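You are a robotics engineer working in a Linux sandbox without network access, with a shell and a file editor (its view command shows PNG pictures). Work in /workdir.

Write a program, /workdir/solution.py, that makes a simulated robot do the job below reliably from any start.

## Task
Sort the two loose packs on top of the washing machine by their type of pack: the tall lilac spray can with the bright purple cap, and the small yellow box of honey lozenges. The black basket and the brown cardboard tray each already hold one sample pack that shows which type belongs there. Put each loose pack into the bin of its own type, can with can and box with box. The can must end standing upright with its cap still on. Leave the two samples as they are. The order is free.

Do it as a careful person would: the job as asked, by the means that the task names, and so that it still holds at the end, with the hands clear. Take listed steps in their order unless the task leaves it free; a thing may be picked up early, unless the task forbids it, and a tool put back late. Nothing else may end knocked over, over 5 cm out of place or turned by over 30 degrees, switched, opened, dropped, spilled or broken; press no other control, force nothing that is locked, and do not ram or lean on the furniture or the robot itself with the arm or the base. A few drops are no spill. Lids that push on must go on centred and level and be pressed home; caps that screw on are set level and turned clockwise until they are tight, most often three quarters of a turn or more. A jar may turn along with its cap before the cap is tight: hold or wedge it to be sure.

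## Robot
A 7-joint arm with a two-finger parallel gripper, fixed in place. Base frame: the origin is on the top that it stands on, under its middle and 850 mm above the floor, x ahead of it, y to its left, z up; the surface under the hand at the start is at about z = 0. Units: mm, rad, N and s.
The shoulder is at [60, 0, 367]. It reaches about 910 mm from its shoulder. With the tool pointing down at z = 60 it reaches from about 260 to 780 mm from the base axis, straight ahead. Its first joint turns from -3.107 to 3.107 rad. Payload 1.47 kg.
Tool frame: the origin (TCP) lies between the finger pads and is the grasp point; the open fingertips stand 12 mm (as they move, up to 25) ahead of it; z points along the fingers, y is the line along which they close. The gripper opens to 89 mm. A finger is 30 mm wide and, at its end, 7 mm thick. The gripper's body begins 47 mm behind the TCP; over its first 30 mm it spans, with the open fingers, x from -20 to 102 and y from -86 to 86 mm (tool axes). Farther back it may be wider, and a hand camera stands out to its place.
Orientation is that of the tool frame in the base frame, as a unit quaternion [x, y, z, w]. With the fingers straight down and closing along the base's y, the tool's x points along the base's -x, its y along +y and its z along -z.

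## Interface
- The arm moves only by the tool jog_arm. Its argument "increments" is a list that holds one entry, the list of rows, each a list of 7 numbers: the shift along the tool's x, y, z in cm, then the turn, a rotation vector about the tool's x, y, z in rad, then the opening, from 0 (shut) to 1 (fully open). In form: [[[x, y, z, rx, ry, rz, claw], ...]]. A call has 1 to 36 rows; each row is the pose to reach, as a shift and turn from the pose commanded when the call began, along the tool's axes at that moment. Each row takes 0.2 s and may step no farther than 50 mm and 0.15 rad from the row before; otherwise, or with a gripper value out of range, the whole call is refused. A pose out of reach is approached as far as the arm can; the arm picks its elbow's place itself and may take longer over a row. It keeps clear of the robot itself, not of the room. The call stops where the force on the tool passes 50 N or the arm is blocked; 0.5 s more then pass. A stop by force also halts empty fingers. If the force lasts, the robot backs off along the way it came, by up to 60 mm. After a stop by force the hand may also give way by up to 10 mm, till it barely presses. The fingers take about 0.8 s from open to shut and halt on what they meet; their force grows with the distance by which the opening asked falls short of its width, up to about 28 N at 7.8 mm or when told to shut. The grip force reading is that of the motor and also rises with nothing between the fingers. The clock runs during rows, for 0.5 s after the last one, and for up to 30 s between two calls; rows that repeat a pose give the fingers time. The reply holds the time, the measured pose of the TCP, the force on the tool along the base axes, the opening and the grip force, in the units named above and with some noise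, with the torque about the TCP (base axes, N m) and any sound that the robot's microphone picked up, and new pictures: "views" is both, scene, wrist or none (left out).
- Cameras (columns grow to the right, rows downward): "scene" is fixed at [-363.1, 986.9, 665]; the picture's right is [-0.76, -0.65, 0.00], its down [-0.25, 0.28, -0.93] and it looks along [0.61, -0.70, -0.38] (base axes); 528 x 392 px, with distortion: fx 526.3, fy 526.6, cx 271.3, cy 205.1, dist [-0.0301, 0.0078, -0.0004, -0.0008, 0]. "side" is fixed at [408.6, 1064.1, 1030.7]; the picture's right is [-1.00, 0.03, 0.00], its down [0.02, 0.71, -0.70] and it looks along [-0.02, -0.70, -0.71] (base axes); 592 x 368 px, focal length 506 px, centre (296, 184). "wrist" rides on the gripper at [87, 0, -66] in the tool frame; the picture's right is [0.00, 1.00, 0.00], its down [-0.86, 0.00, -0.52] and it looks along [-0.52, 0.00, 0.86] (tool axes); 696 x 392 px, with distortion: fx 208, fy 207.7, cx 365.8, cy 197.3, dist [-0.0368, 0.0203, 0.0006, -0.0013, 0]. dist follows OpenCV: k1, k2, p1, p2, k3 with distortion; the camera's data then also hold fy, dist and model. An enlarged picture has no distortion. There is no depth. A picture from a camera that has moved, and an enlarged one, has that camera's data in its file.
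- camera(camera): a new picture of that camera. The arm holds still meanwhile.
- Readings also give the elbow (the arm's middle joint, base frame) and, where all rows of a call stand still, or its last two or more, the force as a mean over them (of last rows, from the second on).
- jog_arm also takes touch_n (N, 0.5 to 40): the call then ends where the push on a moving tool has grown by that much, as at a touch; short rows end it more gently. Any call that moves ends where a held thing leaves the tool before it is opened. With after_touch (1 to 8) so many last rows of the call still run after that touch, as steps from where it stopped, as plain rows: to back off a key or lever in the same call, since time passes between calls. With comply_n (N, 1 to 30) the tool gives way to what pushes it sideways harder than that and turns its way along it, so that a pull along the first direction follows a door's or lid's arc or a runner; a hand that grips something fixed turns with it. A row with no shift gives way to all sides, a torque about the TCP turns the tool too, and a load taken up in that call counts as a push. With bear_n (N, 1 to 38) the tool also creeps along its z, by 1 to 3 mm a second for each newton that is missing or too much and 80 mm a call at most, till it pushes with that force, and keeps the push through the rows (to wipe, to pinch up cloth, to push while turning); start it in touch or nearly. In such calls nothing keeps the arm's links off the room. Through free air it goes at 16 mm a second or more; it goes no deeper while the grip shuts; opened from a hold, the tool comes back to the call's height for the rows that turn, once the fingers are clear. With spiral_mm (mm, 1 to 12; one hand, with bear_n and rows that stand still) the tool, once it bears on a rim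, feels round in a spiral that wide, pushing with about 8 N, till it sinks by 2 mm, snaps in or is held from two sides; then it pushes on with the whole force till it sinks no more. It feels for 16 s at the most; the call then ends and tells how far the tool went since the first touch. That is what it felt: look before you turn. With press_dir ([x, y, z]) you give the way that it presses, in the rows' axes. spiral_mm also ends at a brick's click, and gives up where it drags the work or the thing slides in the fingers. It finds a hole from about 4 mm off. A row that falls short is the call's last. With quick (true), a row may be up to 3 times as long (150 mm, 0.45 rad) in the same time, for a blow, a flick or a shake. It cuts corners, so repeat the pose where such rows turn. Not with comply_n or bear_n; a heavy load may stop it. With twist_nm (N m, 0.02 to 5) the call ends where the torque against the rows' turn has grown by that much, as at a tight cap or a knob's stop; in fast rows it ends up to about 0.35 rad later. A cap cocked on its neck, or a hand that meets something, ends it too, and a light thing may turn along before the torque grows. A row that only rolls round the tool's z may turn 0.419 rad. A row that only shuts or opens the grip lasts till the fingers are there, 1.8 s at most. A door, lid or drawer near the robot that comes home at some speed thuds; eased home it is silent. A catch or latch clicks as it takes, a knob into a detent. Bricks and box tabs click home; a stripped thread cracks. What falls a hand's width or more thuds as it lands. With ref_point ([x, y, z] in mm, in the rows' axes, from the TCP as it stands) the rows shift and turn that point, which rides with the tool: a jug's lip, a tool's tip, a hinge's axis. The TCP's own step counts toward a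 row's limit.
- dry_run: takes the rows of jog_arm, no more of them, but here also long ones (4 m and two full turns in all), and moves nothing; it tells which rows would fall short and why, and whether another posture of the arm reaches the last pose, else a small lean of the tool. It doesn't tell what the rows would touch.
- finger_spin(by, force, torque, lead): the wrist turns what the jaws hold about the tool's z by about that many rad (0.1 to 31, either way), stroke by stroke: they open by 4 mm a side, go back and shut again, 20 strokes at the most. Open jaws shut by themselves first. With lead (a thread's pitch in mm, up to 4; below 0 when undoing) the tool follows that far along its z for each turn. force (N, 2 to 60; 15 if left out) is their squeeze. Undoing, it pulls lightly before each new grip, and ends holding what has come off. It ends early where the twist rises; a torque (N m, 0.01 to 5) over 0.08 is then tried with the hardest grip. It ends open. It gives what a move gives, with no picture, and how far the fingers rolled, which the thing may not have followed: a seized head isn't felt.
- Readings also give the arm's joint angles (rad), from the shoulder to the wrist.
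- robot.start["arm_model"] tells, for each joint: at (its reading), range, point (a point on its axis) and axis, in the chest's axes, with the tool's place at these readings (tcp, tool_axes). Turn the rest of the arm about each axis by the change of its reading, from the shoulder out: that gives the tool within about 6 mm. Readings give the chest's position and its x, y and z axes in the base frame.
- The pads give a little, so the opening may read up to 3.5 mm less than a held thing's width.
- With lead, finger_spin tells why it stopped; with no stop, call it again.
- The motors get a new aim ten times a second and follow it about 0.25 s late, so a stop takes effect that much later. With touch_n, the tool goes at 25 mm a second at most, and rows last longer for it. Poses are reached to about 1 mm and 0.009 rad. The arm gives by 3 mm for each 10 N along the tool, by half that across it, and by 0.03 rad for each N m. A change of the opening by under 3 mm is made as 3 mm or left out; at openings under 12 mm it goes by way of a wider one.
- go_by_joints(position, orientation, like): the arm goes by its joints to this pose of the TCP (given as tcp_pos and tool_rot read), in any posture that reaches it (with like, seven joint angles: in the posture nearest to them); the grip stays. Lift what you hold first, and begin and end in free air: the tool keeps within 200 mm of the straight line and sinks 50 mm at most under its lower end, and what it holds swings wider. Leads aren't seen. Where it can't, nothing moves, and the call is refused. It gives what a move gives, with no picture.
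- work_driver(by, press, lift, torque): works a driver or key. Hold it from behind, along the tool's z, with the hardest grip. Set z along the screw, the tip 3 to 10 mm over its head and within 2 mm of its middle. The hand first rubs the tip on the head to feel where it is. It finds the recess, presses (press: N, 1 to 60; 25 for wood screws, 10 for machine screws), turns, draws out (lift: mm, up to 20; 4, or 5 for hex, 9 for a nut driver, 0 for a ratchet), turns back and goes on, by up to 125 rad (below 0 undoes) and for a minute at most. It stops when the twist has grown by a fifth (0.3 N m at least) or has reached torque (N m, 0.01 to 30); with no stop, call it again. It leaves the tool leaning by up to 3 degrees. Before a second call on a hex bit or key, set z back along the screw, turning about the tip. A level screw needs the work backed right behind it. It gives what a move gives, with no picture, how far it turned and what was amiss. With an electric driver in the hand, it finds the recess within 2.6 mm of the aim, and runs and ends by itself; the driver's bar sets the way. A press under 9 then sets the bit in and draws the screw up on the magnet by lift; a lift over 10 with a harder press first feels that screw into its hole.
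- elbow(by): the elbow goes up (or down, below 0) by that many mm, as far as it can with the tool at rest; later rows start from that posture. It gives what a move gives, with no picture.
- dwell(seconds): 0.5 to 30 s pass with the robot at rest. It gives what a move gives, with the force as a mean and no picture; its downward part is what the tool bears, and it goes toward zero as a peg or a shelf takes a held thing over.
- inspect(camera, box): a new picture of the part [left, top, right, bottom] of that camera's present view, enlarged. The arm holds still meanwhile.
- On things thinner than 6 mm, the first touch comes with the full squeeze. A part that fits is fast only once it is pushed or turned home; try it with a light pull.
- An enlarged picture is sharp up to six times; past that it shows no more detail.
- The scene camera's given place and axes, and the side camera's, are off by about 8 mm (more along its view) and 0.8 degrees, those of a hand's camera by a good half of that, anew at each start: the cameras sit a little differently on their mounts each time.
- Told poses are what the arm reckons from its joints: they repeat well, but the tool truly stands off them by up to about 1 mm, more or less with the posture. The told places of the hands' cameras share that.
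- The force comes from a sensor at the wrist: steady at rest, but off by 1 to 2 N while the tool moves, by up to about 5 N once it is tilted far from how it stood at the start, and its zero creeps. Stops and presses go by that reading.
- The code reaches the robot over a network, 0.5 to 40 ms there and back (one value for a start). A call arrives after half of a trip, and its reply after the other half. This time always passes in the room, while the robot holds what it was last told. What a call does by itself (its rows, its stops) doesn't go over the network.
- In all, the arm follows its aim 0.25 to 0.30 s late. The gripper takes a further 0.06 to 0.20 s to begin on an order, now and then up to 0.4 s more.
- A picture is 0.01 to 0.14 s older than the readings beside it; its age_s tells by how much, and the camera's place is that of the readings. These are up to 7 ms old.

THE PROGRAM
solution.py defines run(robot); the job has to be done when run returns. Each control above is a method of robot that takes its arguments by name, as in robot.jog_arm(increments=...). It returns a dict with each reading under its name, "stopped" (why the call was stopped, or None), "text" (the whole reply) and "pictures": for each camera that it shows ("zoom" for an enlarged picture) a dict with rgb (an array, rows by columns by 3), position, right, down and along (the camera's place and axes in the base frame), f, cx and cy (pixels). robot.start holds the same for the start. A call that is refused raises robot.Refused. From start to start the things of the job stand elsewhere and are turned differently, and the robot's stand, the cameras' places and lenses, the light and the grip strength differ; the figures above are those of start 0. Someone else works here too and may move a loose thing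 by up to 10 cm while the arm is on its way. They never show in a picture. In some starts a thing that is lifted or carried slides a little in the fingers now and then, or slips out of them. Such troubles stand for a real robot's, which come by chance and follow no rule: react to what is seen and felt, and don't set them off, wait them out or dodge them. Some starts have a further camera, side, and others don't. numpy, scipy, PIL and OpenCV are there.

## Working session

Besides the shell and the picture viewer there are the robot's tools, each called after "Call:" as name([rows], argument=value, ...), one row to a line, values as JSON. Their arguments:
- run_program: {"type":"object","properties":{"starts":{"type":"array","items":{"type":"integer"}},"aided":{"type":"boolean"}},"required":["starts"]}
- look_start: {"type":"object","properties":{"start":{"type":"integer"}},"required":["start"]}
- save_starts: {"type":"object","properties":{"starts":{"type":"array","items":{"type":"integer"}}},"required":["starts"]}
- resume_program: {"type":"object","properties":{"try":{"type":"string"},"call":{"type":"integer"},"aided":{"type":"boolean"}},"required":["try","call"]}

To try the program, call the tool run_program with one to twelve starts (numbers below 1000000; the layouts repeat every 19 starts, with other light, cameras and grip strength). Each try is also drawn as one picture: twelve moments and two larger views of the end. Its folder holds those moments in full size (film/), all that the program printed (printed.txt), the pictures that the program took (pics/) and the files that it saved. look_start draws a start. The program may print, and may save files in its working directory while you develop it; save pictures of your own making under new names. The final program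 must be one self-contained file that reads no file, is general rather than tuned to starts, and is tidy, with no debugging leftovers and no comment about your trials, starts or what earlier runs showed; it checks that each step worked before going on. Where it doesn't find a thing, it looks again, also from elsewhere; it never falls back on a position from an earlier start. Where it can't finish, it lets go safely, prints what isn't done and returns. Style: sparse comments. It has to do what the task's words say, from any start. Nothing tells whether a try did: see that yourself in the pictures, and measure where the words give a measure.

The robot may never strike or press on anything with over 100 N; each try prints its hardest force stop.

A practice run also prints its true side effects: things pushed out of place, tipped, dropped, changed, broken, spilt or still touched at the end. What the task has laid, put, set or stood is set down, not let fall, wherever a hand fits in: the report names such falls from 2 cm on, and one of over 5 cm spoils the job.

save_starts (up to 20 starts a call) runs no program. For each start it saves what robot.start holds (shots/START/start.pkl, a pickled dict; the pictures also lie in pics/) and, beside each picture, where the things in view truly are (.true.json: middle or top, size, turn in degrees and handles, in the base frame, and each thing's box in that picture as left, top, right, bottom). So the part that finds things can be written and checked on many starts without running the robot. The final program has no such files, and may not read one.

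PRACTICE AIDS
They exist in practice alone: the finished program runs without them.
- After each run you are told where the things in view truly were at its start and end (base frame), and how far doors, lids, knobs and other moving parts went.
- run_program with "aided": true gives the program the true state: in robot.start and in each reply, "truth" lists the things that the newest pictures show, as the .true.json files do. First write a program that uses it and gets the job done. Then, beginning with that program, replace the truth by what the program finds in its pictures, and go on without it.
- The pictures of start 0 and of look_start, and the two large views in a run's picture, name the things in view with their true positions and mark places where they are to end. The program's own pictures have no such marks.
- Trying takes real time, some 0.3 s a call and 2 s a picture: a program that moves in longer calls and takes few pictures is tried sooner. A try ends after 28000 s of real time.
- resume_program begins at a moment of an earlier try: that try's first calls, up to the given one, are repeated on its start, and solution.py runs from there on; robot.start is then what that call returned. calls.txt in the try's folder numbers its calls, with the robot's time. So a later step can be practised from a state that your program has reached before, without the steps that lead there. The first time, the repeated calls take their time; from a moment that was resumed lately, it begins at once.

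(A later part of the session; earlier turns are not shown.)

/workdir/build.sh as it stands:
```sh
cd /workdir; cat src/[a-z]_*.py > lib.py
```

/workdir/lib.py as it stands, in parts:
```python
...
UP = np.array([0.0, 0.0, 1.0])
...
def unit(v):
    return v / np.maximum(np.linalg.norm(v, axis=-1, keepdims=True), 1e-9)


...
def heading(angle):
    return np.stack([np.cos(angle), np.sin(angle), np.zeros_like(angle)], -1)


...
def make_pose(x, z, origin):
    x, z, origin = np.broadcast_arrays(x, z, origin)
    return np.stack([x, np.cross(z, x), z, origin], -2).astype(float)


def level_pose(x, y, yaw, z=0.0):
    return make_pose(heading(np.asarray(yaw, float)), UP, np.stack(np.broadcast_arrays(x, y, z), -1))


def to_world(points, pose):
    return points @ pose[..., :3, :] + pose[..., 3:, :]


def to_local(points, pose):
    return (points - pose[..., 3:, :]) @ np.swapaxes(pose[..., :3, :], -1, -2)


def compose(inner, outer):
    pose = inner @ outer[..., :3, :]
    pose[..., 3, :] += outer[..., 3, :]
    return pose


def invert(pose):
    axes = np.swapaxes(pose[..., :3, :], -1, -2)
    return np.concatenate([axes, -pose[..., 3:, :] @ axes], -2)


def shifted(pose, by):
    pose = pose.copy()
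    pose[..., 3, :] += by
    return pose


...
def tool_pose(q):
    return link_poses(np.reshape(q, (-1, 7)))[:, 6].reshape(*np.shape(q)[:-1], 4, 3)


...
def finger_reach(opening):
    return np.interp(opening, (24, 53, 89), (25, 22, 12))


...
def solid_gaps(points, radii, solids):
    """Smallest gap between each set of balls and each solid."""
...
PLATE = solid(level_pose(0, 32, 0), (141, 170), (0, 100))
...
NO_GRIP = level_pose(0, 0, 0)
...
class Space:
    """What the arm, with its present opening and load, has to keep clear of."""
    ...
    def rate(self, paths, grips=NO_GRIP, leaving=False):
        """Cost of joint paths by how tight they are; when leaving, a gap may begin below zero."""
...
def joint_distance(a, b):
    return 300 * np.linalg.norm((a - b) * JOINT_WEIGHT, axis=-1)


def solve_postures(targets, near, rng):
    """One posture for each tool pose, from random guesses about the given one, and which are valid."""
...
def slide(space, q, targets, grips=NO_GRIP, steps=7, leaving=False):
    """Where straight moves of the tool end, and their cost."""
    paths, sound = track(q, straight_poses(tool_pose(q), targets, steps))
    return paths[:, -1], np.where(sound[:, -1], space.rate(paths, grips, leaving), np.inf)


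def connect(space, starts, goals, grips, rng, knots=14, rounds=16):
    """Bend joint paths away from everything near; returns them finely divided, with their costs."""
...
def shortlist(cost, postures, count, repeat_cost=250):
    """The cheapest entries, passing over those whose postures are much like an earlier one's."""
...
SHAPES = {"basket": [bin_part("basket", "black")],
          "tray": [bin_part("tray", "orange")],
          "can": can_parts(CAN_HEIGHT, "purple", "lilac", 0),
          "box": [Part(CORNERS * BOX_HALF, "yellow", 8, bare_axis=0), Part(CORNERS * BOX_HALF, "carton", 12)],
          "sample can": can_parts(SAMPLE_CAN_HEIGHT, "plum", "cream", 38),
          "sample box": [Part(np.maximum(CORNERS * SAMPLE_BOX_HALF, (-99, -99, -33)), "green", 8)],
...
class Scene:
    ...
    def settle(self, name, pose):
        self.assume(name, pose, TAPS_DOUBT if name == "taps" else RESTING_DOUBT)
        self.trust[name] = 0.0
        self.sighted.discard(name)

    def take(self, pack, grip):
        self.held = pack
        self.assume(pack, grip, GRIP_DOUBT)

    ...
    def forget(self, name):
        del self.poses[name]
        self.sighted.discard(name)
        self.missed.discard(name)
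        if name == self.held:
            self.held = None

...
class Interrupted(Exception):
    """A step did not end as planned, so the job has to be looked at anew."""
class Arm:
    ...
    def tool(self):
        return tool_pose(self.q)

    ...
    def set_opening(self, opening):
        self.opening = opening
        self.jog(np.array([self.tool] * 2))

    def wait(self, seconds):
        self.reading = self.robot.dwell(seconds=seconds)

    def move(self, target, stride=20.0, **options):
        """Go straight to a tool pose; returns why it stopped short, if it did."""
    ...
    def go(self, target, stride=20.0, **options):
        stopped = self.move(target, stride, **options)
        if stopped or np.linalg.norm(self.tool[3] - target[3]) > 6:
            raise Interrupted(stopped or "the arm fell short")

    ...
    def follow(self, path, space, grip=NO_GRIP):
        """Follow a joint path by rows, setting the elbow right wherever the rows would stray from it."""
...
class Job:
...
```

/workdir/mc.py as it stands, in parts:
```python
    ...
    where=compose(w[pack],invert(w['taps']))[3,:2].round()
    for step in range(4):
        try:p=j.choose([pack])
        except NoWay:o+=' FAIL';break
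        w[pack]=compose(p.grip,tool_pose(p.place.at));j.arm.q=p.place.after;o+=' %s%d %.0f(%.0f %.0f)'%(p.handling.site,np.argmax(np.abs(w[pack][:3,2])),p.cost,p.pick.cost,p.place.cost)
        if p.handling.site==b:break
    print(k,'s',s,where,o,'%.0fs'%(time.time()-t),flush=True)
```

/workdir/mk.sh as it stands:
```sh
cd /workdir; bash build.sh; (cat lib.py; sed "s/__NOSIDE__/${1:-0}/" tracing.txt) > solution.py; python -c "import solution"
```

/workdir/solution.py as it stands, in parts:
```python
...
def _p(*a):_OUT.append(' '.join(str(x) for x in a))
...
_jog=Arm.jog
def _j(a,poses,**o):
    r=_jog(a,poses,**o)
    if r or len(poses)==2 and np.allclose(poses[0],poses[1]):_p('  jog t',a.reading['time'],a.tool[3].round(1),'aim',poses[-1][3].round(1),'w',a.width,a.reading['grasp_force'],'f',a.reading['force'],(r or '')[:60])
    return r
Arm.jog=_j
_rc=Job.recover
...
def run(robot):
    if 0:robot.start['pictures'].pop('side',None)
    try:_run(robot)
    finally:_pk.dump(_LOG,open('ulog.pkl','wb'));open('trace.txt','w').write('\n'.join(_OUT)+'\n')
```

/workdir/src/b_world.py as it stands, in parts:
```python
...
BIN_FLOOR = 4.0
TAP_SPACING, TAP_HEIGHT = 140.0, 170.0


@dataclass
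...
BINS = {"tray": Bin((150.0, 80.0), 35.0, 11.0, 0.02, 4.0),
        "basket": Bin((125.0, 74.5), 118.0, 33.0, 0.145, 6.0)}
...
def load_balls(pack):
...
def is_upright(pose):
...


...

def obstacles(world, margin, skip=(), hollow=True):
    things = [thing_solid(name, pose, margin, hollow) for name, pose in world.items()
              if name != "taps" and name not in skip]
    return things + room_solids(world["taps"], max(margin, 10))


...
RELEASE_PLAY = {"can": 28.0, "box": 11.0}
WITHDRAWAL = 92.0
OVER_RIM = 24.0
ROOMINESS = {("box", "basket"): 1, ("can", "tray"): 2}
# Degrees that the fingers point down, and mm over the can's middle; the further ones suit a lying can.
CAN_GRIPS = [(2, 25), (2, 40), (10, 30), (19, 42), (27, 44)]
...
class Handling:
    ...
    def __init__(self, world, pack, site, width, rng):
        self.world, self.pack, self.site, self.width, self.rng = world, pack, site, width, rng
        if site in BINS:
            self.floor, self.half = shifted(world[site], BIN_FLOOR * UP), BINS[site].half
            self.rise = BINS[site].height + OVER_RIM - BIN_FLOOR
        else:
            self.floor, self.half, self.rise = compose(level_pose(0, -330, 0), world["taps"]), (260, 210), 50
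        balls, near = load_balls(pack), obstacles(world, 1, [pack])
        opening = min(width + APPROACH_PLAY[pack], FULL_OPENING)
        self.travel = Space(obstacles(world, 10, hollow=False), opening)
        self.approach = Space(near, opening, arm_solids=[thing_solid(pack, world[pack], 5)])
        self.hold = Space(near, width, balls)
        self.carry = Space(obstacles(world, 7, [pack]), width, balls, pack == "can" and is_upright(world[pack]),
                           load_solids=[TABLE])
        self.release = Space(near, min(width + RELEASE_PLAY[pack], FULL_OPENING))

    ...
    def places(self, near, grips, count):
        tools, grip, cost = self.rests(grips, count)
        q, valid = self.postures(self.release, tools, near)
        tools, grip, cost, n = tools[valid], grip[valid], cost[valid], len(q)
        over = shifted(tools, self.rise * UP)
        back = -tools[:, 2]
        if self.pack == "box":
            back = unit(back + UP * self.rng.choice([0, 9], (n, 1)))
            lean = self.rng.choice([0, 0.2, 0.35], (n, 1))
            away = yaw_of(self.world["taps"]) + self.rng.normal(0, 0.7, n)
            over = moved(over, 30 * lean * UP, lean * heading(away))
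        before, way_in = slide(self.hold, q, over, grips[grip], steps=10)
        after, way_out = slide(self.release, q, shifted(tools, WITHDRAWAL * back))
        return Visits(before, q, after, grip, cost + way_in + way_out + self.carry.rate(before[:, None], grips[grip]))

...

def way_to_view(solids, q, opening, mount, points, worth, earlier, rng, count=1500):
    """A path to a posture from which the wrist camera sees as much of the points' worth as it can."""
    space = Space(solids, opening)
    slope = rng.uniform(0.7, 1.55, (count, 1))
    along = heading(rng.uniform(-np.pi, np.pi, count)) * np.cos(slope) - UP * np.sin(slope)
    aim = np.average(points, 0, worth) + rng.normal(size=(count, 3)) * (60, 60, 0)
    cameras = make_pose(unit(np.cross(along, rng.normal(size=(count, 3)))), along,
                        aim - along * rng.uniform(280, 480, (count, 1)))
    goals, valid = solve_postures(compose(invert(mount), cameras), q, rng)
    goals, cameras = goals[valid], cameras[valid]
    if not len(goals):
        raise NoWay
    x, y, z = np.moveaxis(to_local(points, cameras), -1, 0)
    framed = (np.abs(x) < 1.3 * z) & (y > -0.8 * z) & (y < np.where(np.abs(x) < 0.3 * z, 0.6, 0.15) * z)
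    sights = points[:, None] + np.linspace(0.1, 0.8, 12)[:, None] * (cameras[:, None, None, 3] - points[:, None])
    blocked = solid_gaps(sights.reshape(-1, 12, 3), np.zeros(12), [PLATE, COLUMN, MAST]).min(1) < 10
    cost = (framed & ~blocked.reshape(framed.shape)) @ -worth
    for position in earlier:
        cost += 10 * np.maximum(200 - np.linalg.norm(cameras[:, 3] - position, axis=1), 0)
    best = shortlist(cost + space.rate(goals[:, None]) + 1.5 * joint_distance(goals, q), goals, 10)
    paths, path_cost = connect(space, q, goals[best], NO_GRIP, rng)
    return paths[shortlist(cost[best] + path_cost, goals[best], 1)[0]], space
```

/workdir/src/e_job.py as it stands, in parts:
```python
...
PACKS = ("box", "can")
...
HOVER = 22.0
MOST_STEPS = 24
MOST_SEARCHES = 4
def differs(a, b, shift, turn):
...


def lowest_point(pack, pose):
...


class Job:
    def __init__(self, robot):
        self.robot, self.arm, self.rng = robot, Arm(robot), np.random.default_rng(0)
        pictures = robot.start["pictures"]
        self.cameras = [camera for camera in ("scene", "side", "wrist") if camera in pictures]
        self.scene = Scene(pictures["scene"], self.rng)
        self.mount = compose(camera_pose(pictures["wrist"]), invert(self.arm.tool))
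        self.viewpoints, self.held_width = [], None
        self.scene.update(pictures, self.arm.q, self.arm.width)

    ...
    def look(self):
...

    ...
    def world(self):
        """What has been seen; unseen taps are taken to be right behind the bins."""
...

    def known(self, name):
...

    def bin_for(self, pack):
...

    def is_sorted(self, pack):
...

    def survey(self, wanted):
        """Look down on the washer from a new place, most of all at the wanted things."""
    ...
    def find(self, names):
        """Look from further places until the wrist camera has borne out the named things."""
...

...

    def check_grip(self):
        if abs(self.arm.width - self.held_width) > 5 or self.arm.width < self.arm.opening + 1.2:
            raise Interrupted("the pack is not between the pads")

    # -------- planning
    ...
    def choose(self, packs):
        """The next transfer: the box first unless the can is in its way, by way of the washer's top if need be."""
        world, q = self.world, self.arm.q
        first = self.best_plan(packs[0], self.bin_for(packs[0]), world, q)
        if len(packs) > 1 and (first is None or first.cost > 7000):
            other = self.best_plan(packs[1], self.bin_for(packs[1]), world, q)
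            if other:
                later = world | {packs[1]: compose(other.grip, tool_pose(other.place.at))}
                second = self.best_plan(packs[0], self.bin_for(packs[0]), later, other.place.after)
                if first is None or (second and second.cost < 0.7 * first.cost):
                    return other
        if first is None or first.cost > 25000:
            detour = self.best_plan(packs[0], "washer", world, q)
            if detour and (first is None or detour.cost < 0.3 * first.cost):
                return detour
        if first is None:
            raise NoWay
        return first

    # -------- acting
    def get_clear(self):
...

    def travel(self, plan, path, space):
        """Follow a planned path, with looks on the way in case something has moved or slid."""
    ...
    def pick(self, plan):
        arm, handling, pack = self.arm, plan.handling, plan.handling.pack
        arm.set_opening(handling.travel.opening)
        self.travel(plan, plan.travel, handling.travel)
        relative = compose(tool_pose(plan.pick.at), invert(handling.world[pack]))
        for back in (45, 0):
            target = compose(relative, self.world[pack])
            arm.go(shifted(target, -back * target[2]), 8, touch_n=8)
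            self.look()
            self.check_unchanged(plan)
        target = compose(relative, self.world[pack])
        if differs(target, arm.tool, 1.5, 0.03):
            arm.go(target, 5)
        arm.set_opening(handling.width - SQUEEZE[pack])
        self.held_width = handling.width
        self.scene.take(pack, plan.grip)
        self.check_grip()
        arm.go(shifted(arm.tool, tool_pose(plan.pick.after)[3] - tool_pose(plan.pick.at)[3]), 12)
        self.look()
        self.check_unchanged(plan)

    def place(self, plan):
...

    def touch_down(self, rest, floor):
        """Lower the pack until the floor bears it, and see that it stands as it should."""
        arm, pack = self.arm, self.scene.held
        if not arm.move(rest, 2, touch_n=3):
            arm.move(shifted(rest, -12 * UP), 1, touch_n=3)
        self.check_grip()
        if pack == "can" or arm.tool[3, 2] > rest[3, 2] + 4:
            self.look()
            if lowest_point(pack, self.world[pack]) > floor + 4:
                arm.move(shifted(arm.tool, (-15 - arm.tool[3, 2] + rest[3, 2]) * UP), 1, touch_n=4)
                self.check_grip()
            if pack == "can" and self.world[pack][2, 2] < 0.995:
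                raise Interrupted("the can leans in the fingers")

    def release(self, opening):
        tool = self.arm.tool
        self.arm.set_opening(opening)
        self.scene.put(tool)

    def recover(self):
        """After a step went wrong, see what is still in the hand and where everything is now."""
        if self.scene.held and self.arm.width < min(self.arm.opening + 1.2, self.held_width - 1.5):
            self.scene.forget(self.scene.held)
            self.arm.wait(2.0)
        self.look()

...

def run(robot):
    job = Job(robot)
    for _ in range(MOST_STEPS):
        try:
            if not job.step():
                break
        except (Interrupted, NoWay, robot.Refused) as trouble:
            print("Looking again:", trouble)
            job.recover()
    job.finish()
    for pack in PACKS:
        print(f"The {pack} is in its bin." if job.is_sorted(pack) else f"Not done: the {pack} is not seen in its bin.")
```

```bash
cd /workdir && export OMP_NUM_THREADS=1 OPENBLAS_NUM_THREADS=1 && python - <<'E'
p='src/b_world.py';s=open(p).read()
s=s.replace("""TAP_SPACING, TAP_HEIGHT = 140.0, 170.0
""","""TAP_SPACING, TAP_HEIGHT = 140.0, 170.0
WASHER_HALF = (260.0, 210.0)
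""")
s=s.replace('''def obstacles(world''','''def washer_top(world):
    return compose(level_pose(0, -330, 0), world["taps"])


def obstacles(world''')
s=s.replace("""compose(level_pose(0, -330, 0), world["taps"]), (260, 210), 50""","washer_top(world), WASHER_HALF, 50")
s=s.replace("lean = self.rng.choice([0, 0.2, 0.35], (n, 1))","lean = self.rng.choice([0, 0.2, 0.35, 0.5], (n, 1))")
s=s.replace("OVER_RIM = 24.0\n","OVER_RIM = 24.0\nDRAG_HOVER = 50.0\n")
s=s.replace('''def way_to_view(''','''def way_to_drag(world, pack, q, rng, count=2000):
    """A path to just over a hemmed-in pack, and the shift by which the fingertips may draw it into the open."""
    pose, balls, solids = world[pack], load_balls(pack), obstacles(world, 1, [pack])
    near, free = Space(solids, 0), Space(obstacles(world, 10, hollow=False), 0)
    ways = heading(rng.uniform(-np.pi, np.pi, count))
    if pack == "can":
        ways = np.sign(ways[:, :1]) * unit(pose[2] * (1, 1, 0))
    shifts = ways * rng.uniform(40, 130, (count, 1))
    room = np.array([solid_gaps(to_world(balls[:, :3], pose) + share * shifts[:, None], balls[:, 3], solids + [PLATE])
                     for share in np.linspace(0, 1, 8)]).min(2)
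    along = unit(rng.normal(size=(count, 3)) * (0.5, 0.5, 0) - UP)
    tools = make_pose(unit(np.cross(along, rng.normal(size=(count, 3)))), along, pose[3] * (1, 1, 2))
    tip = np.column_stack([np.clip(tools[:, :2, 2] / -0.15, -1, 1) * (15, 7), np.full(count, finger_reach(0))])
    tools = shifted(tools, -(tip[:, None] @ tools[:, :3])[:, 0])
    at, valid = solve_postures(tools, q, rng)
    valid &= (room > np.minimum(room[0] - 1, 4)).all(0)
    valid &= (np.abs(to_local(pose[3] + shifts, washer_top(world))[:, :2]) < WASHER_HALF).all(1)
    if not valid.any():
        raise NoWay
    at, tools, shifts = at[valid], tools[valid], shifts[valid]
    over, cost = slide(near, at, shifted(tools, DRAG_HOVER * UP))
    end, drag_cost = slide(near, at, shifted(tools, shifts))
    cost += drag_cost + slide(near, end, shifted(tools, shifts + DRAG_HOVER * UP))[1] + free.rate(over[:, None])
    cost += 1000 * tools[:, 2, 2] - 50 * np.minimum(room[-1, valid], 120)
    best = shortlist(cost + 1.5 * joint_distance(over, q), at, 10)
    paths, path_cost = connect(free, q, over[best], NO_GRIP, rng)
    k = shortlist(cost[best] + path_cost, at[best], 1)[0]
    return paths[k], free, shifts[best[k]]


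def way_to_view(''')
open(p,'w').write(s)

p='src/e_job.py';s=open(p).read()
s=s.replace("MOST_STEPS = 24","MOST_STEPS = 36")
s=s.replace("self.viewpoints, self.held_width = [], None","self.viewpoints, self.held_width, self.checked = [], None, False")
s=s.replace('''    def check_grip(self):
        if abs(self.arm.width - self.held_width) > 5 or self.arm.width < self.arm.opening + 1.2:
            raise Interrupted("the pack is not between the pads")
''','''    def is_gripping(self):
        return self.arm.width > max(self.held_width - 5, self.arm.opening + 1.2)

    def check_grip(self):
        if not self.is_gripping():
            raise Interrupted("the pack has left the fingers")
''')
s=s.replace('''        if first is None:
            raise NoWay
        return first
''','''        return first
''')
s=s.replace('''        self.held_width = handling.width
        self.scene.take(pack, plan.grip)
        self.check_grip()
''','''        self.held_width = handling.width
        if not self.is_gripping() or arm.width > handling.width + 5:
            arm.set_opening(handling.travel.opening)
            self.scene.settle(pack, self.world[pack])
            raise Interrupted("the pads did not close on the pack")
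        self.scene.take(pack, plan.grip)
''')
a=s.index("    def touch_down(");b=s.index("    def release(")
s=s[:a]+'''    def touch_down(self, rest, floor):
        """Lower the pack until the floor bears it, and see that it stands as it should."""
        pack = self.scene.held
        for push, tolerance in ((3, 5), (4, 12)):
            touched = self.arm.move(shifted(rest, -2.5 * tolerance * UP), 1.5, touch_n=push)
            self.check_grip()
            self.look()
            pose = self.world[pack]
            if pack == "can" and 0.5 < pose[2, 2] < 0.996:
                raise Interrupted("the can leans in the fingers")
            if touched and lowest_point(pack, pose) < floor + tolerance:
                return
        raise Interrupted("the pack has not reached the floor")

'''+s[b:]
a=s.index("    def recover(");b=s.index("def run(robot)")
s=s[:a]+'''    def drag(self, pack):
        """Draw a pack that the fingers can't get round into the open, with their tips on its top."""
        arm, pose = self.arm, self.world[pack]
        path, space, shift = way_to_drag(self.world, pack, arm.q, self.rng)
        arm.set_opening(0)
        arm.follow(path, space)
        self.look()
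        if differs(self.world[pack], pose, 14, 0.3):
            raise Interrupted("the pack is not where it was")
        if arm.move(shifted(arm.tool, -(DRAG_HOVER + 10) * UP), 2, touch_n=3):
            arm.move(shifted(arm.tool, shift), 4, bear_n=4, press_dir=(-arm.tool[:3, 2]).tolist())
        self.scene.settle(pack, shifted(pose, shift))
        arm.go(shifted(arm.tool, DRAG_HOVER * UP), 10)
        self.look()

    def recover(self):
        """After a step went wrong, see what is still in the hand and where everything is now."""
        if self.scene.held and not self.is_gripping():
            self.scene.forget(self.scene.held)
            self.arm.wait(2.0)
        self.look()

    def pending(self):
        if self.scene.held:
            return [self.scene.held]
        if not self.viewpoints:
            self.survey(SHAPES)
            self.find(SHAPES)
        self.find([*PACKS, *BINS])
        return [pack for pack in PACKS
                if self.known(pack) and not self.is_sorted(pack) and self.bin_for(pack) in self.world]

    def step(self):
        """Do the next transfer; returns False once a last look shows nothing more to be done."""
        packs = self.pending()
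        if not packs:
            if self.checked:
                return False
            self.checked = True
            self.survey(PACKS)
            return True
        self.checked = False
        self.get_clear()
        plan = self.choose(packs)
        if plan:
            if not self.scene.held:
                self.pick(plan)
            self.place(plan)
        elif self.scene.held:
            raise NoWay
        elif packs[0] == "can" and is_upright(self.world["can"]):
            self.survey(packs)
        else:
            self.drag(packs[0])
        return True

    def finish(self):
        """Set down whatever is still held and take the hand away."""
        if self.scene.held:
            self.arm.move(shifted(self.arm.tool, -400 * UP), 4, touch_n=3)
            self.release(self.arm.width + RELEASE_PLAY[self.scene.held])
        with suppress(Interrupted):
            self.get_clear()


'''+s[b:]
open(p,'w').write(s)
E
bash build.sh; python - <<'E'
import re
s=open('mc.py').read()
s=s.replace("""        try:p=j.choose([pack])
        except NoWay:o+=' FAIL';break
""","""        p=j.choose([pack])
        if p is None:
            try:path,sp,sh=way_to_drag(w,pack,j.arm.q,rng)
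            except NoWay:o+=' FAIL';break
            T=tool_pose(path[-1]);o+=' drag%s tilt%.0f'%(compose(level_pose(sh[0],sh[1],0),invert(w['taps']*[[1],[1],[1],[0]]))[3,:2].round(),np.degrees(np.arccos(-T[2,2])));w[pack]=shifted(w[pack],sh);j.arm.q=slide(sp,path[-1:],shifted(T,sh)[None])[0][0];continue
""").replace("range(4):\n        p=","range(5):\n        p=")
open('mc.py','w').write(s)
E
(python mc.py box 2 4 5 > p1.txt & python mc.py box 10 24 28 > p2.txt; python mc.py can 39 >> p2.txt; wait); cat p1.txt p2.txt
```

```text
2 s 3 [ 149. -236.]  drag[  12. -121.] tilt32 washer0 2754(1249 254) basket0 3713(539 2123) 24s
4 s 5 [  93. -427.]  drag[ 51. -71.] tilt31 washer1 11190(1330 9437) washer0 2625(1232 223) basket0 2274(557 830) 46s
5 s 6 [ 230. -341.]  drag[-54. -18.] tilt29 drag[ -17. -114.] tilt45 washer0 2442(1286 283) basket0 2739(104 1411) 26s
10 s 11 [ 206. -418.]  drag[-38. -68.] tilt29 washer1 12063(1712 9658) washer0 3442(1978 248) basket0 2096(356 769) 47s
24 s 7 [ 246. -200.]  drag[ -81. -101.] tilt44 washer0 2827(1164 133) basket0 3770(403 2320) 23s
28 s 11 [ 231. -430.]  drag[ -73. -101.] tilt26 washer0 6489(1940 456) basket0 1954(123 964) 24s
39 s 4 [ -60. -274.]  drag[ 88. -34.] tilt39 tray2 6241(4849 222) 8s
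```

```bash
cd /workdir && export OMP_NUM_THREADS=1 OPENBLAS_NUM_THREADS=1 && python - <<'E'
s=open('tracing.txt').read()
a=s.index("def _j(a");b=s.index("Arm.jog=_j")
s=s[:a]+'''_ST={'dropped':set()}
def _j(a,poses,**o):
    import sys,re
    job=_ST.get('job');g=_ST['rng']
    if __DROP__ and job and job.scene.held and job.scene.held not in _ST['dropped'] and sys._getframe(1).f_code.co_name=='follow' and g.random()<0.55:
        _ST['dropped'].add(job.scene.held);k=int(g.integers(len(poses)));keep=a.opening
        if k:_jog(a,poses[:k])
        a.opening=a.width+6;_jog(a,poses[k:k+4]);a.wait(.5);a.opening=keep;_jog(a,np.array([a.tool]*2));return 'injected drop'
    r=_jog(a,poses,**o);snd=re.findall(r'[^\\n]*(?:sound|thud|click|crack)[^\\n]*',a.reading['text'])
    _CALLS.append('%d %s t%s n%d %s w%s f%s %s %s'%(len(_LOG)-1,[sys._getframe(k).f_code.co_name for k in (1,2,3)],a.reading['time'],len(poses),a.tool[3].round(),a.width,a.reading['force'],r or '',snd or ''))
    if r or snd or len(poses)==2 and np.allclose(poses[0],poses[1]) or 'bear_n' in o:_p('  jog t',a.reading['time'],a.tool[3].round(1),'aim',poses[-1][3].round(1),'w',a.width,a.reading['grasp_force'],'f',a.reading['force'],(r or '')[:60],*[x[:80] for x in snd])
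    return r
_CALLS=[];_init=Job.__init__
def _i(s,robot):
    _ST['rng']=np.random.default_rng(int(robot.start['pictures']['scene']['rgb'].sum()));_init(s,robot);_ST['job']=s
Job.__init__=_i
'''+s[b:]
s=s.replace("open('trace.txt','w')","open('jogs.txt','w').write('\\n'.join(_CALLS)+'\\n');open('trace.txt','w')")
open('tracing.txt','w').write(s)
open('mk.sh','w').write('cd /workdir; bash build.sh; (cat lib.py; sed "s/__NOSIDE__/${1:-0}/;s/__DROP__/${2:-0}/" tracing.txt) > solution.py; python -c "import solution"\n')
E
bash mk.sh 0 1; cat > tr.sh <<'E'
# brief trace
for r in "$@"; do for d in runs/$r; do echo "== $d"; grep -v -E "^look [0-9]+ (travel|pick|place|touch_down) tcp \[[^]]*\] w [0-9.]+ missed unsighted( [a-z ]*)?(grip.*)?$" $d/trace.txt | grep -v -E "^  jog .*\] $" | cut -c1-${W:-170}; done; done
E
```

```text
(no output)
```

Call:
run_program(starts=[49,50,51,52,53,54], aided=true)

```text
start 49: the program ran to its end; ended at 718 s after 342 calls; force stops 0; side effects: none; picture: runs/014_start49/film.png
truly, at the start (base frame, mm): lozenge box middle [190.0, 159.0, 35.0], turned -43.0 degrees; black basket top [366.0, 144.0, 3.0], turned -135.0 degrees; air freshener can middle [310.0, 380.0, 106.0], turned 129.0 degrees; bulb tray top [563.0, 370.0, 3.0], turned -135.0 degrees; air freshener can cap middle [310.0, 380.0, 220.0], turned 129.0 degrees; toiletry basket middle [366.0, 144.0, 59.0], turned -135.0 degrees; disinfectant can cap middle [634.0, 441.0, 179.0], turned -135.0 degrees; face mask box middle [348.0, 91.0, 49.0], turned -135.0 degrees; bulb tray middle [563.0, 370.0, 18.0], turned -135.0 degrees; disinfectant can middle [634.0, 441.0, 87.0], turned -135.0 degrees; washing machine program dial middle [283.0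, 459.0, -73.0], turned to 0.0 degrees (shut 0.0, open 315.0); washing machine power button middle [179.0, 344.0, -89.0], slid to -0.0 (shut 0.0, open 2.0); washing machine soap drawer middle [476.0, 522.0, -80.0], slid to 0.0 (shut 0.0, open 200.0)
truly, at the end (base frame, mm): lozenge box middle [404.0, 176.0, 39.0], turned 8.0 degrees; air freshener can middle [526.0, 324.0, 110.0], turned 108.0 degrees; bulb tray top [564.0, 370.0, 3.0], turned -135.0 degrees; air freshener can cap middle [526.0, 324.0, 224.0], turned 108.0 degrees; disinfectant can cap middle [635.0, 441.0, 179.0], turned -135.0 degrees; disinfectant can middle [635.0, 441.0, 87.0], turned -135.0 degrees; bulb tray middle [564.0, 370.0, 18.0], turned -135.0 degrees; fabric softener bottle middle [749.0, 277.0, 653.0], turned -137.0 degrees; fabric softener bottle middle [650.0, 174.0, 653.0], turned -133.0 degrees
truly, parts that move: washing machine program dial turns from 0 (shut) to 315 (open) degrees: 0 at the start, 0 to 0 on the way, 0 at the end; washing machine power button slides from 0 (shut) to 2 (open) mm: -0 at the start, -0 to -0 on the way, -0 at the end; washing machine soap drawer slides from 0 (shut) to 200 (open) mm: 0 at the start, 0 to 0 on the way, 0 at the end; washer cold valve turns from 0 (shut) to 90 (open) degrees: 90 at the start, 90 to 90 on the way, 90 at the end; tumble dryer water tank slides from 0 (shut) to 200 (open) mm: 0 at the start, 0 to 0 on the way, 0 at the end; washing machine start button slides from 0 (shut) to 2 (open) mm: -0 at the start, -0 to -0 on the way, -0 at the end; tumble dryer program dial turns from 0 (shut) to 315 (open) degrees: 0 at the start, 0 to 0 on the way, 0 at the end; washer hot valve turns from 0 (shut) to 90 (open) degrees: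 90 at the start, 90 to 90 on the way, 90 at the end
Looking again: the pack has slid in the fingers
Looking again: injected drop
Looking again: the pack has slid in the fingers
Looking again: injected drop
Looking again: stopped in row 6: the arm was blocked (upper arm on something outside); the commanded pose is now the measured one
Looking again: stopped in row 8: the held thing left the tool; the commanded pose is now the measured one
The box is in its bin.
The can is in its bin.

start 50: the program ran to its end; ended at 416 s after 232 calls; force stops 0; side effects: none; picture: runs/014_start50/film.png
truly, at the start (base frame, mm): lozenge box middle [373.0, 179.0, 35.0], turned -56.0 degrees; black basket top [479.0, 30.0, 3.0], turned -135.0 degrees; air freshener can middle [407.0, 337.0, 106.0], turned -126.0 degrees; face mask box middle [461.0, -23.0, 49.0], turned -135.0 degrees; toiletry basket middle [479.0, 30.0, 59.0], turned -135.0 degrees; washer cold valve middle [639.0, -3.0, 170.0], turned to 90.0 degrees (shut 0.0, open 90.0); handkerchief middle [107.0, -66.0, 1.0], its own corners [[99.0, 117.0, 1.0], [-68.0, -28.0, 1.0], [114.0, -240.0, 1.0], [281.0, -95.0, 1.0]], 100% lying open; air freshener can cap middle [407.0, 337.0, 220.0], turned -126.0 degrees; washer hot valve middle [738.0, 96.0, 170.0], turned to 90.0 degrees (shut 0.0, open 90.0)
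truly, at the end (base frame, mm): lozenge box middle [514.0, 68.0, 47.0], turned 121.0 degrees; air freshener can middle [630.0, 207.0, 110.0], turned -144.0 degrees; bulb tray top [677.0, 257.0, 3.0], turned -135.0 degrees; air freshener can cap middle [630.0, 207.0, 224.0], turned -144.0 degrees; toiletry basket middle [479.0, 31.0, 59.0], turned -135.0 degrees; face mask box middle [461.0, -22.0, 49.0], turned -135.0 degrees; washer cold valve middle [639.0, -3.0, 170.0], turned to 90.0 degrees (shut 0.0, open 90.0); washer hot valve middle [738.0, 96.0, 170.0], turned to 90.0 degrees (shut 0.0, open 90.0); disinfectant can cap middle [747.0, 328.0, 179.0], turned -135.0 degrees; bulb tray middle [677.0, 257.0, 18.0], turned -135.0 degrees
truly, parts that move: washer cold valve turns from 0 (shut) to 90 (open) degrees: 90 at the start, 90 to 90 on the way, 90 at the end; washer hot valve turns from 0 (shut) to 90 (open) degrees: 90 at the start, 90 to 90 on the way, 90 at the end; washing machine program dial turns from 0 (shut) to 315 (open) degrees: 0 at the start, 0 to 0 on the way, 0 at the end; tumble dryer water tank slides from 0 (shut) to 200 (open) mm: 0 at the start, 0 to 0 on the way, 0 at the end
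Looking again: injected drop
Looking again: injected drop
The box is in its bin.
The can is in its bin.

start 51: the program ran to its end; ended at 455 s after 297 calls; force stops 0; side effects: freshener lavender tipped; freshener lavender/cap tipped; freshener lavender/cap was pushed out of place; freshener lavender/cap came off; freshener lavender was dropped, not set down; picture: runs/014_start51/film.png
truly, at the start (base frame, mm): lozenge box middle [91.0, -300.0, 35.0], turned 12.0 degrees; air freshener can middle [45.0, -207.0, 106.0], turned 86.0 degrees; bulb tray top [356.0, -40.0, 3.0], turned -90.0 degrees; air freshener can cap middle [45.0, -207.0, 220.0], turned 86.0 degrees; stain stick middle [320.0, -567.0, 580.0], turned -98.0 degrees; handkerchief middle [122.0, -671.0, 1.0], its own corners [[-13.0, -547.0, 1.0], [-29.0, -768.0, 1.0], [250.0, -789.0, 1.0], [266.0, -569.0, 1.0]], 100% lying open; stain powder tub middle [354.0, -470.0, 586.0], turned -88.0 degrees; toiletry basket middle [376.0, -340.0, 59.0], turned -90.0 degrees; stain powder tub middle [352.0, -346.0, 586.0], turned -91.0 degrees; face mask box middle [401.0, -390.0, 49.0], turned -90.0 degrees; stain stick cap middle [320.0, -567.0, 620.0], turned -98.0 degrees; stain powder tub cap middle [354.0, -470.0, 637.0], turned -88.0 degrees; spray starch can middle [329.0, -633.0, 624.0], turned -92.0 degrees; stain stick middle [414.0, -568.0, 580.0], turned -98.0 degrees; washer cold valve middle [454.0, -250.0, 170.0], turned to 90.0 degrees (shut 0.0, open 90.0); stain powder tub cap middle [352.0, -346.0, 637.0], turned -91.0 degrees
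truly, at the end (base frame, mm): lozenge box middle [377.0, -297.0, 39.0], turned 146.0 degrees; air freshener can middle [160.0, -62.0, 27.0], turned 155.0 degrees; bulb tray top [384.0, -31.0, 3.0], turned -82.0 degrees; stain powder tub middle [352.0, -346.0, 586.0], turned -91.0 degrees; wool wash bottle middle [334.0, -232.0, 623.0], turned -89.0 degrees; stain powder tub middle [354.0, -470.0, 586.0], turned -88.0 degrees; stain powder tub cap middle [352.0, -346.0, 637.0], turned -91.0 degrees; fabric softener bottle middle [337.0, -118.0, 653.0], turned -88.0 degrees; washer cold valve middle [454.0, -250.0, 170.0], turned to 90.0 degrees (shut 0.0, open 90.0); wool wash bottle middle [411.0, -235.0, 623.0], turned -89.0 degrees; toiletry basket middle [376.0, -340.0, 59.0], turned -90.0 degrees; stain stick middle [320.0, -567.0, 580.0], turned -98.0 degrees; stain powder tub cap middle [354.0, -470.0, 637.0], turned -88.0 degrees
truly, parts that move: washer cold valve turns from 0 (shut) to 90 (open) degrees: 90 at the start, 90 to 90 on the way, 90 at the end; washer hot valve turns from 0 (shut) to 90 (open) degrees: 90 at the start, 90 to 90 on the way, 90 at the end; washing machine program dial turns from 0 (shut) to 315 (open) degrees: 0 at the start, 0 to 0 on the way, 0 at the end; tumble dryer water tank slides from 0 (shut) to 200 (open) mm: 0 at the start, 0 to 0 on the way, 0 at the end; washing machine soap drawer slides from 0 (shut) to 200 (open) mm: 0 at the start, 0 to 0 on the way, 0 at the end; air freshener can button slides from 0 (shut) to 3 (open) mm: -0 at the start, -0 to -0 on the way, -0 at the end
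Looking again: injected drop
Looking again: injected drop
Looking again: the arm fell short
Looking again: stopped in row 3: the force on the tool changed by as much as was asked; the commanded pose now lies on the row's line, as far along as the tool got
Looking again: stopped in row 3: the force on the tool changed by as much as was asked; the commanded pose now lies on the row's line, as far along as the tool got
Looking again: the pack has slid in the fingers
Looking again: the arm fell short
Looking again: the arm fell short
Looking again: stopped in row 2: the force on the tool changed by as much as was asked; the commanded pose now lies on the row's line, as far along as the tool got
The box is in its bin.
Not done: the can is not seen in its bin.

start 52: the program ran to its end; ended at 172 s after 108 calls; force stops 0; side effects: none; picture: runs/014_start52/film.png
truly, at the start (base frame, mm): lozenge box middle [254.0, 345.0, 35.0], turned 141.0 degrees; black basket top [336.0, 173.0, 3.0], turned -135.0 degrees; air freshener can middle [362.0, 437.0, 106.0], turned -120.0 degrees; bulb tray top [534.0, 400.0, 3.0], turned -135.0 degrees; face mask box middle [318.0, 120.0, 49.0], turned -135.0 degrees; stain powder tub middle [413.0, -87.0, 586.0], turned -133.0 degrees; stain powder tub middle [500.0, 2.0, 586.0], turned -136.0 degrees; toiletry basket middle [336.0, 173.0, 59.0], turned -135.0 degrees; washer cold valve middle [639.0, -3.0, 170.0], turned to 90.0 degrees (shut 0.0, open 90.0); spray starch can middle [280.0, -185.0, 624.0], turned -137.0 degrees; wool wash bottle middle [567.0, 95.0, 623.0], turned -134.0 degrees; handkerchief middle [107.0, -66.0, 1.0], its own corners [[99.0, 117.0, 1.0], [-68.0, -28.0, 1.0],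 [114.0, -240.0, 1.0], [281.0, -95.0, 1.0]], 100% lying open; air freshener can cap middle [362.0, 437.0, 220.0], turned -120.0 degrees; dryer sheet box middle [192.0, -288.0, 588.0], turned -137.0 degrees
truly, at the end (base frame, mm): lozenge box middle [375.0, 206.0, 39.0], turned 87.0 degrees; air freshener can middle [486.0, 348.0, 110.0], turned -139.0 degrees; bulb tray top [534.0, 400.0, 3.0], turned -135.0 degrees; air freshener can cap middle [486.0, 348.0, 224.0], turned -139.0 degrees; disinfectant can cap middle [604.0, 470.0, 179.0], turned -135.0 degrees; washing machine program dial middle [283.0, 459.0, -73.0], turned to 0.0 degrees (shut 0.0, open 315.0); disinfectant can middle [604.0, 470.0, 87.0], turned -135.0 degrees; bulb tray middle [534.0, 400.0, 18.0], turned -135.0 degrees; toiletry basket middle [336.0, 173.0, 59.0], turned -135.0 degrees; washing machine power button middle [179.0, 344.0, -89.0], slid to -0.0 (shut 0.0, open 2.0); washing machine soap drawer middle [476.0, 522.0, -80.0], slid to 0.0 (shut 0.0, open 200.0)
truly, parts that move: washer cold valve turns from 0 (shut) to 90 (open) degrees: 90 at the start, 90 to 90 on the way, 90 at the end; washing machine program dial turns from 0 (shut) to 315 (open) degrees: 0 at the start, 0 to 0 on the way, 0 at the end; washing machine power button slides from 0 (shut) to 2 (open) mm: -0 at the start, -0 to -0 on the way, -0 at the end; washing machine start button slides from 0 (shut) to 2 (open) mm: -0 at the start, -0 to -0 on the way, -0 at the end; washing machine soap drawer slides from 0 (shut) to 200 (open) mm: 0 at the start, 0 to 0 on the way, 0 at the end; tumble dryer water tank slides from 0 (shut) to 200 (open) mm: 0 at the start, 0 to 0 on the way, 0 at the end; washer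 hot valve turns from 0 (shut) to 90 (open) degrees: 90 at the start, 90 to 90 on the way, 90 at the end
The box is in its bin.
The can is in its bin.

start 53: the program ran to its end; ended at 329 s after 203 calls; force stops 0; side effects: lozenge box was dropped, not set down; lozenge box was let fall 15 cm into its place; picture: runs/014_start53/film.png
truly, at the start (base frame, mm): lozenge box middle [269.0, 307.0, 35.0], turned 98.0 degrees; black basket top [336.0, 173.0, 3.0], turned -135.0 degrees; air freshener can middle [365.0, 434.0, 106.0], turned 79.0 degrees; bulb tray top [534.0, 400.0, 3.0], turned -135.0 degrees; air freshener can cap middle [365.0, 434.0, 220.0], turned 79.0 degrees; toiletry basket middle [336.0, 173.0, 59.0], turned -135.0 degrees; face mask box middle [318.0, 120.0, 49.0], turned -135.0 degrees; disinfectant can cap middle [604.0, 470.0, 179.0], turned -135.0 degrees; wool wash bottle middle [531.0, 130.0, 623.0], turned -134.0 degrees; bulb tray middle [534.0, 400.0, 18.0], turned -135.0 degrees; washing machine program dial middle [248.0, 495.0, -73.0], turned to 0.0 degrees (shut 0.0, open 315.0)
truly, at the end (base frame, mm): lozenge box middle [359.0, 215.0, 47.0], turned -67.0 degrees; black basket top [336.0, 174.0, 3.0], turned -135.0 degrees; air freshener can middle [526.0, 391.0, 110.0], turned 70.0 degrees; bulb tray top [534.0, 400.0, 3.0], turned -135.0 degrees; toiletry basket middle [336.0, 174.0, 59.0], turned -135.0 degrees; face mask box middle [318.0, 121.0, 49.0], turned -135.0 degrees; air freshener can cap middle [526.0, 391.0, 224.0], turned 70.0 degrees; bulb tray middle [534.0, 400.0, 18.0], turned -135.0 degrees; handkerchief middle [71.0, -30.0, 1.0], its own corners [[64.0, 153.0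, 1.0], [-104.0, 8.0, 1.0], [79.0, -205.0, 1.0], [246.0, -60.0, 1.0]], 100% lying open; tumble dryer water tank middle [-24.0, 106.0, -82.0], slid to 0.0 (shut 0.0, open 200.0); disinfectant can cap middle [605.0, 470.0, 179.0], turned -135.0 degrees
truly, parts that move: washing machine program dial turns from 0 (shut) to 315 (open) degrees: 0 at the start, 0 to 0 on the way, 0 at the end; washing machine soap drawer slides from 0 (shut) to 200 (open) mm: 0 at the start, 0 to 0 on the way, 0 at the end; tumble dryer water tank slides from 0 (shut) to 200 (open) mm: 0 at the start, 0 to 0 on the way, 0 at the end; washer cold valve turns from 0 (shut) to 90 (open) degrees: 90 at the start, 90 to 90 on the way, 90 at the end; washer hot valve turns from 0 (shut) to 90 (open) degrees: 90 at the start, 90 to 90 on the way, 90 at the end; washing machine start button slides from 0 (shut) to 2 (open) mm: -0 at the start, -0 to -0 on the way, -0 at the end
Looking again: stopped in row 6: the held thing left the tool; the commanded pose is now the measured one
Looking again: injected drop
Not done: the box is not seen in its bin.
The can is in its bin.

start 54: the program ran to its end; ended at 1526 s after 900 calls; force stops 0; side effects: freshener lavender tipped; freshener lavender on the floor; freshener lavender/cap was pushed out of place; freshener lavender/cap came off; picture: runs/014_start54/film.png
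truly, at the start (base frame, mm): lozenge box middle [298.0, 262.0, 35.0], turned -133.0 degrees; black basket top [364.0, 145.0, 3.0], turned -135.0 degrees; air freshener can middle [335.0, 358.0, 106.0], turned -115.0 degrees; bulb tray top [562.0, 371.0, 3.0], turned -135.0 degrees; air freshener can cap middle [335.0, 358.0, 220.0], turned -115.0 degrees; toiletry basket middle [364.0, 145.0, 59.0], turned -135.0 degrees; face mask box middle [346.0, 92.0, 49.0], turned -135.0 degrees; bulb tray middle [562.0, 371.0, 18.0], turned -135.0 degrees; disinfectant can cap middle [633.0, 442.0, 179.0], turned -135.0 degrees; disinfectant can middle [633.0, 442.0, 87.0], turned -135.0 degrees; washing machine program dial middle [283.0, 459.0, -73.0], turned to 0.0 degrees (shut 0.0, open 315.0); washing machine power button middle [179.0, 344.0, -89.0], slid to -0.0 (shut 0.0, open 2.0); washer cold valve middle [639.0, -3.0, 170.0], turned to 90.0 degrees (shut 0.0, open 90.0); washing machine start button middle [105.0, 270.0, -89.0], slid to -0.0 (shut 0.0, open 2.0); washing machine soap drawer middle [476.0, 522.0, -80.0], slid to 0.0 (shut 0.0, open 200.0); washer hot valve middle [738.0, 96.0, 170.0], turned to 90.0 degrees (shut 0.0, open 90.0)
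truly, at the end (base frame, mm): lozenge box middle [298.0, 262.0, 35.0], turned -133.0 degrees; black basket top [364.0, 145.0, 3.0], turned -135.0 degrees; bulb tray top [584.0, 362.0, 3.0], turned -128.0 degrees; disinfectant can cap middle [639.0, 440.0, 179.0], turned -133.0 degrees; disinfectant can middle [639.0, 440.0, 87.0], turned -133.0 degrees; air freshener can cap middle [569.0, 322.0, 29.0], turned -113.0 degrees; bulb tray middle [584.0, 362.0, 18.0], turned -128.0 degrees; washing machine soap drawer middle [476.0, 522.0, -80.0], slid to 0.0 (shut 0.0, open 200.0); toiletry basket middle [364.0, 145.0, 59.0], turned -135.0 degrees; washing machine program dial middle [283.0, 459.0, -73.0], turned to 0.0 degrees (shut 0.0, open 315.0); washer hot valve middle [738.0, 96.0, 170.0], turned to 90.0 degrees (shut 0.0, open 90.0); face mask box middle [346.0, 92.0, 49.0], turned -135.0 degrees; washer cold valve middle [639.0, -3.0, 170.0], turned to 90.0 degrees (shut 0.0, open 90.0)
truly, parts that move: washing machine program dial turns from 0 (shut) to 315 (open) degrees: 0 at the start, 0 to 0 on the way, 0 at the end; washing machine power button slides from 0 (shut) to 2 (open) mm: -0 at the start, -0 to -0 on the way, -0 at the end; washer cold valve turns from 0 (shut) to 90 (open) degrees: 90 at the start, 90 to 90 on the way, 90 at the end; washing machine start button slides from 0 (shut) to 2 (open) mm: -0 at the start, -0 to -0 on the way, -0 at the end; washing machine soap drawer slides from 0 (shut) to 200 (open) mm: 0 at the start, 0 to 0 on the way, 0 at the end; washer hot valve turns from 0 (shut) to 90 (open) degrees: 90 at the start, 90 to 90 on the way, 90 at the end; tumble dryer water tank slides from 0 (shut) to 200 (open) mm: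 0 at the start, 0 to 0 on the way, 0 at the end; tumble dryer program dial turns from 0 (shut) to 315 (open) degrees: 0 at the start, 0 to 0 on the way, 0 at the end
Looking again: injected drop
Looking again: the tray is not where it was
Looking again: the pack has not reached the floor
Looking again: the pack has not reached the floor
Looking again: the pack has not reached the floor
Looking again: the pack has not reached the floor
Looking again: the pack has not reached the floor
Looking again: the pack has not reached the floor
Looking again: the pack has not reached the floor
Looking again: the pack has not reached the floor
Looking again: the pack has not reached the floor
Looking again: the pack has not reached the floor
Looking again: the pack has not reached the floor
Looking again: the pack has not reached the floor
Looking again: the pack has not reached the floor
Looking again: the pack has not reached the floor
Looking again: the pack has not reached the floor
Looking again: the pack has not reached the floor
Looking again: the pack has not reached the floor
Looking again: the pack has not reached the floor
Looking again: the pack has not reached the floor
Looking again: the pack has not reached the floor
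Looking again: the pack has not reached the floor
Looking again: the pack has not reached the floor
Looking again: the pack has not reached the floor
Looking again: the pack has not reached the floor
Looking again: the pack has not reached the floor
Looking again: the pack has not reached the floor
Looking again: the pack has not reached the floor
Looking again: the pack has not reached the floor
Looking again: the pack has not reached the floor
Looking again: the pack has not reached the floor
Looking again: the pack has not reached the floor
Looking again: the pack has not reached the floor
Looking again: the pack has not reached the floor
Looking again: the pack has not reached the floor
Not done: the box is not seen in its bin.
The can is in its bin.
```

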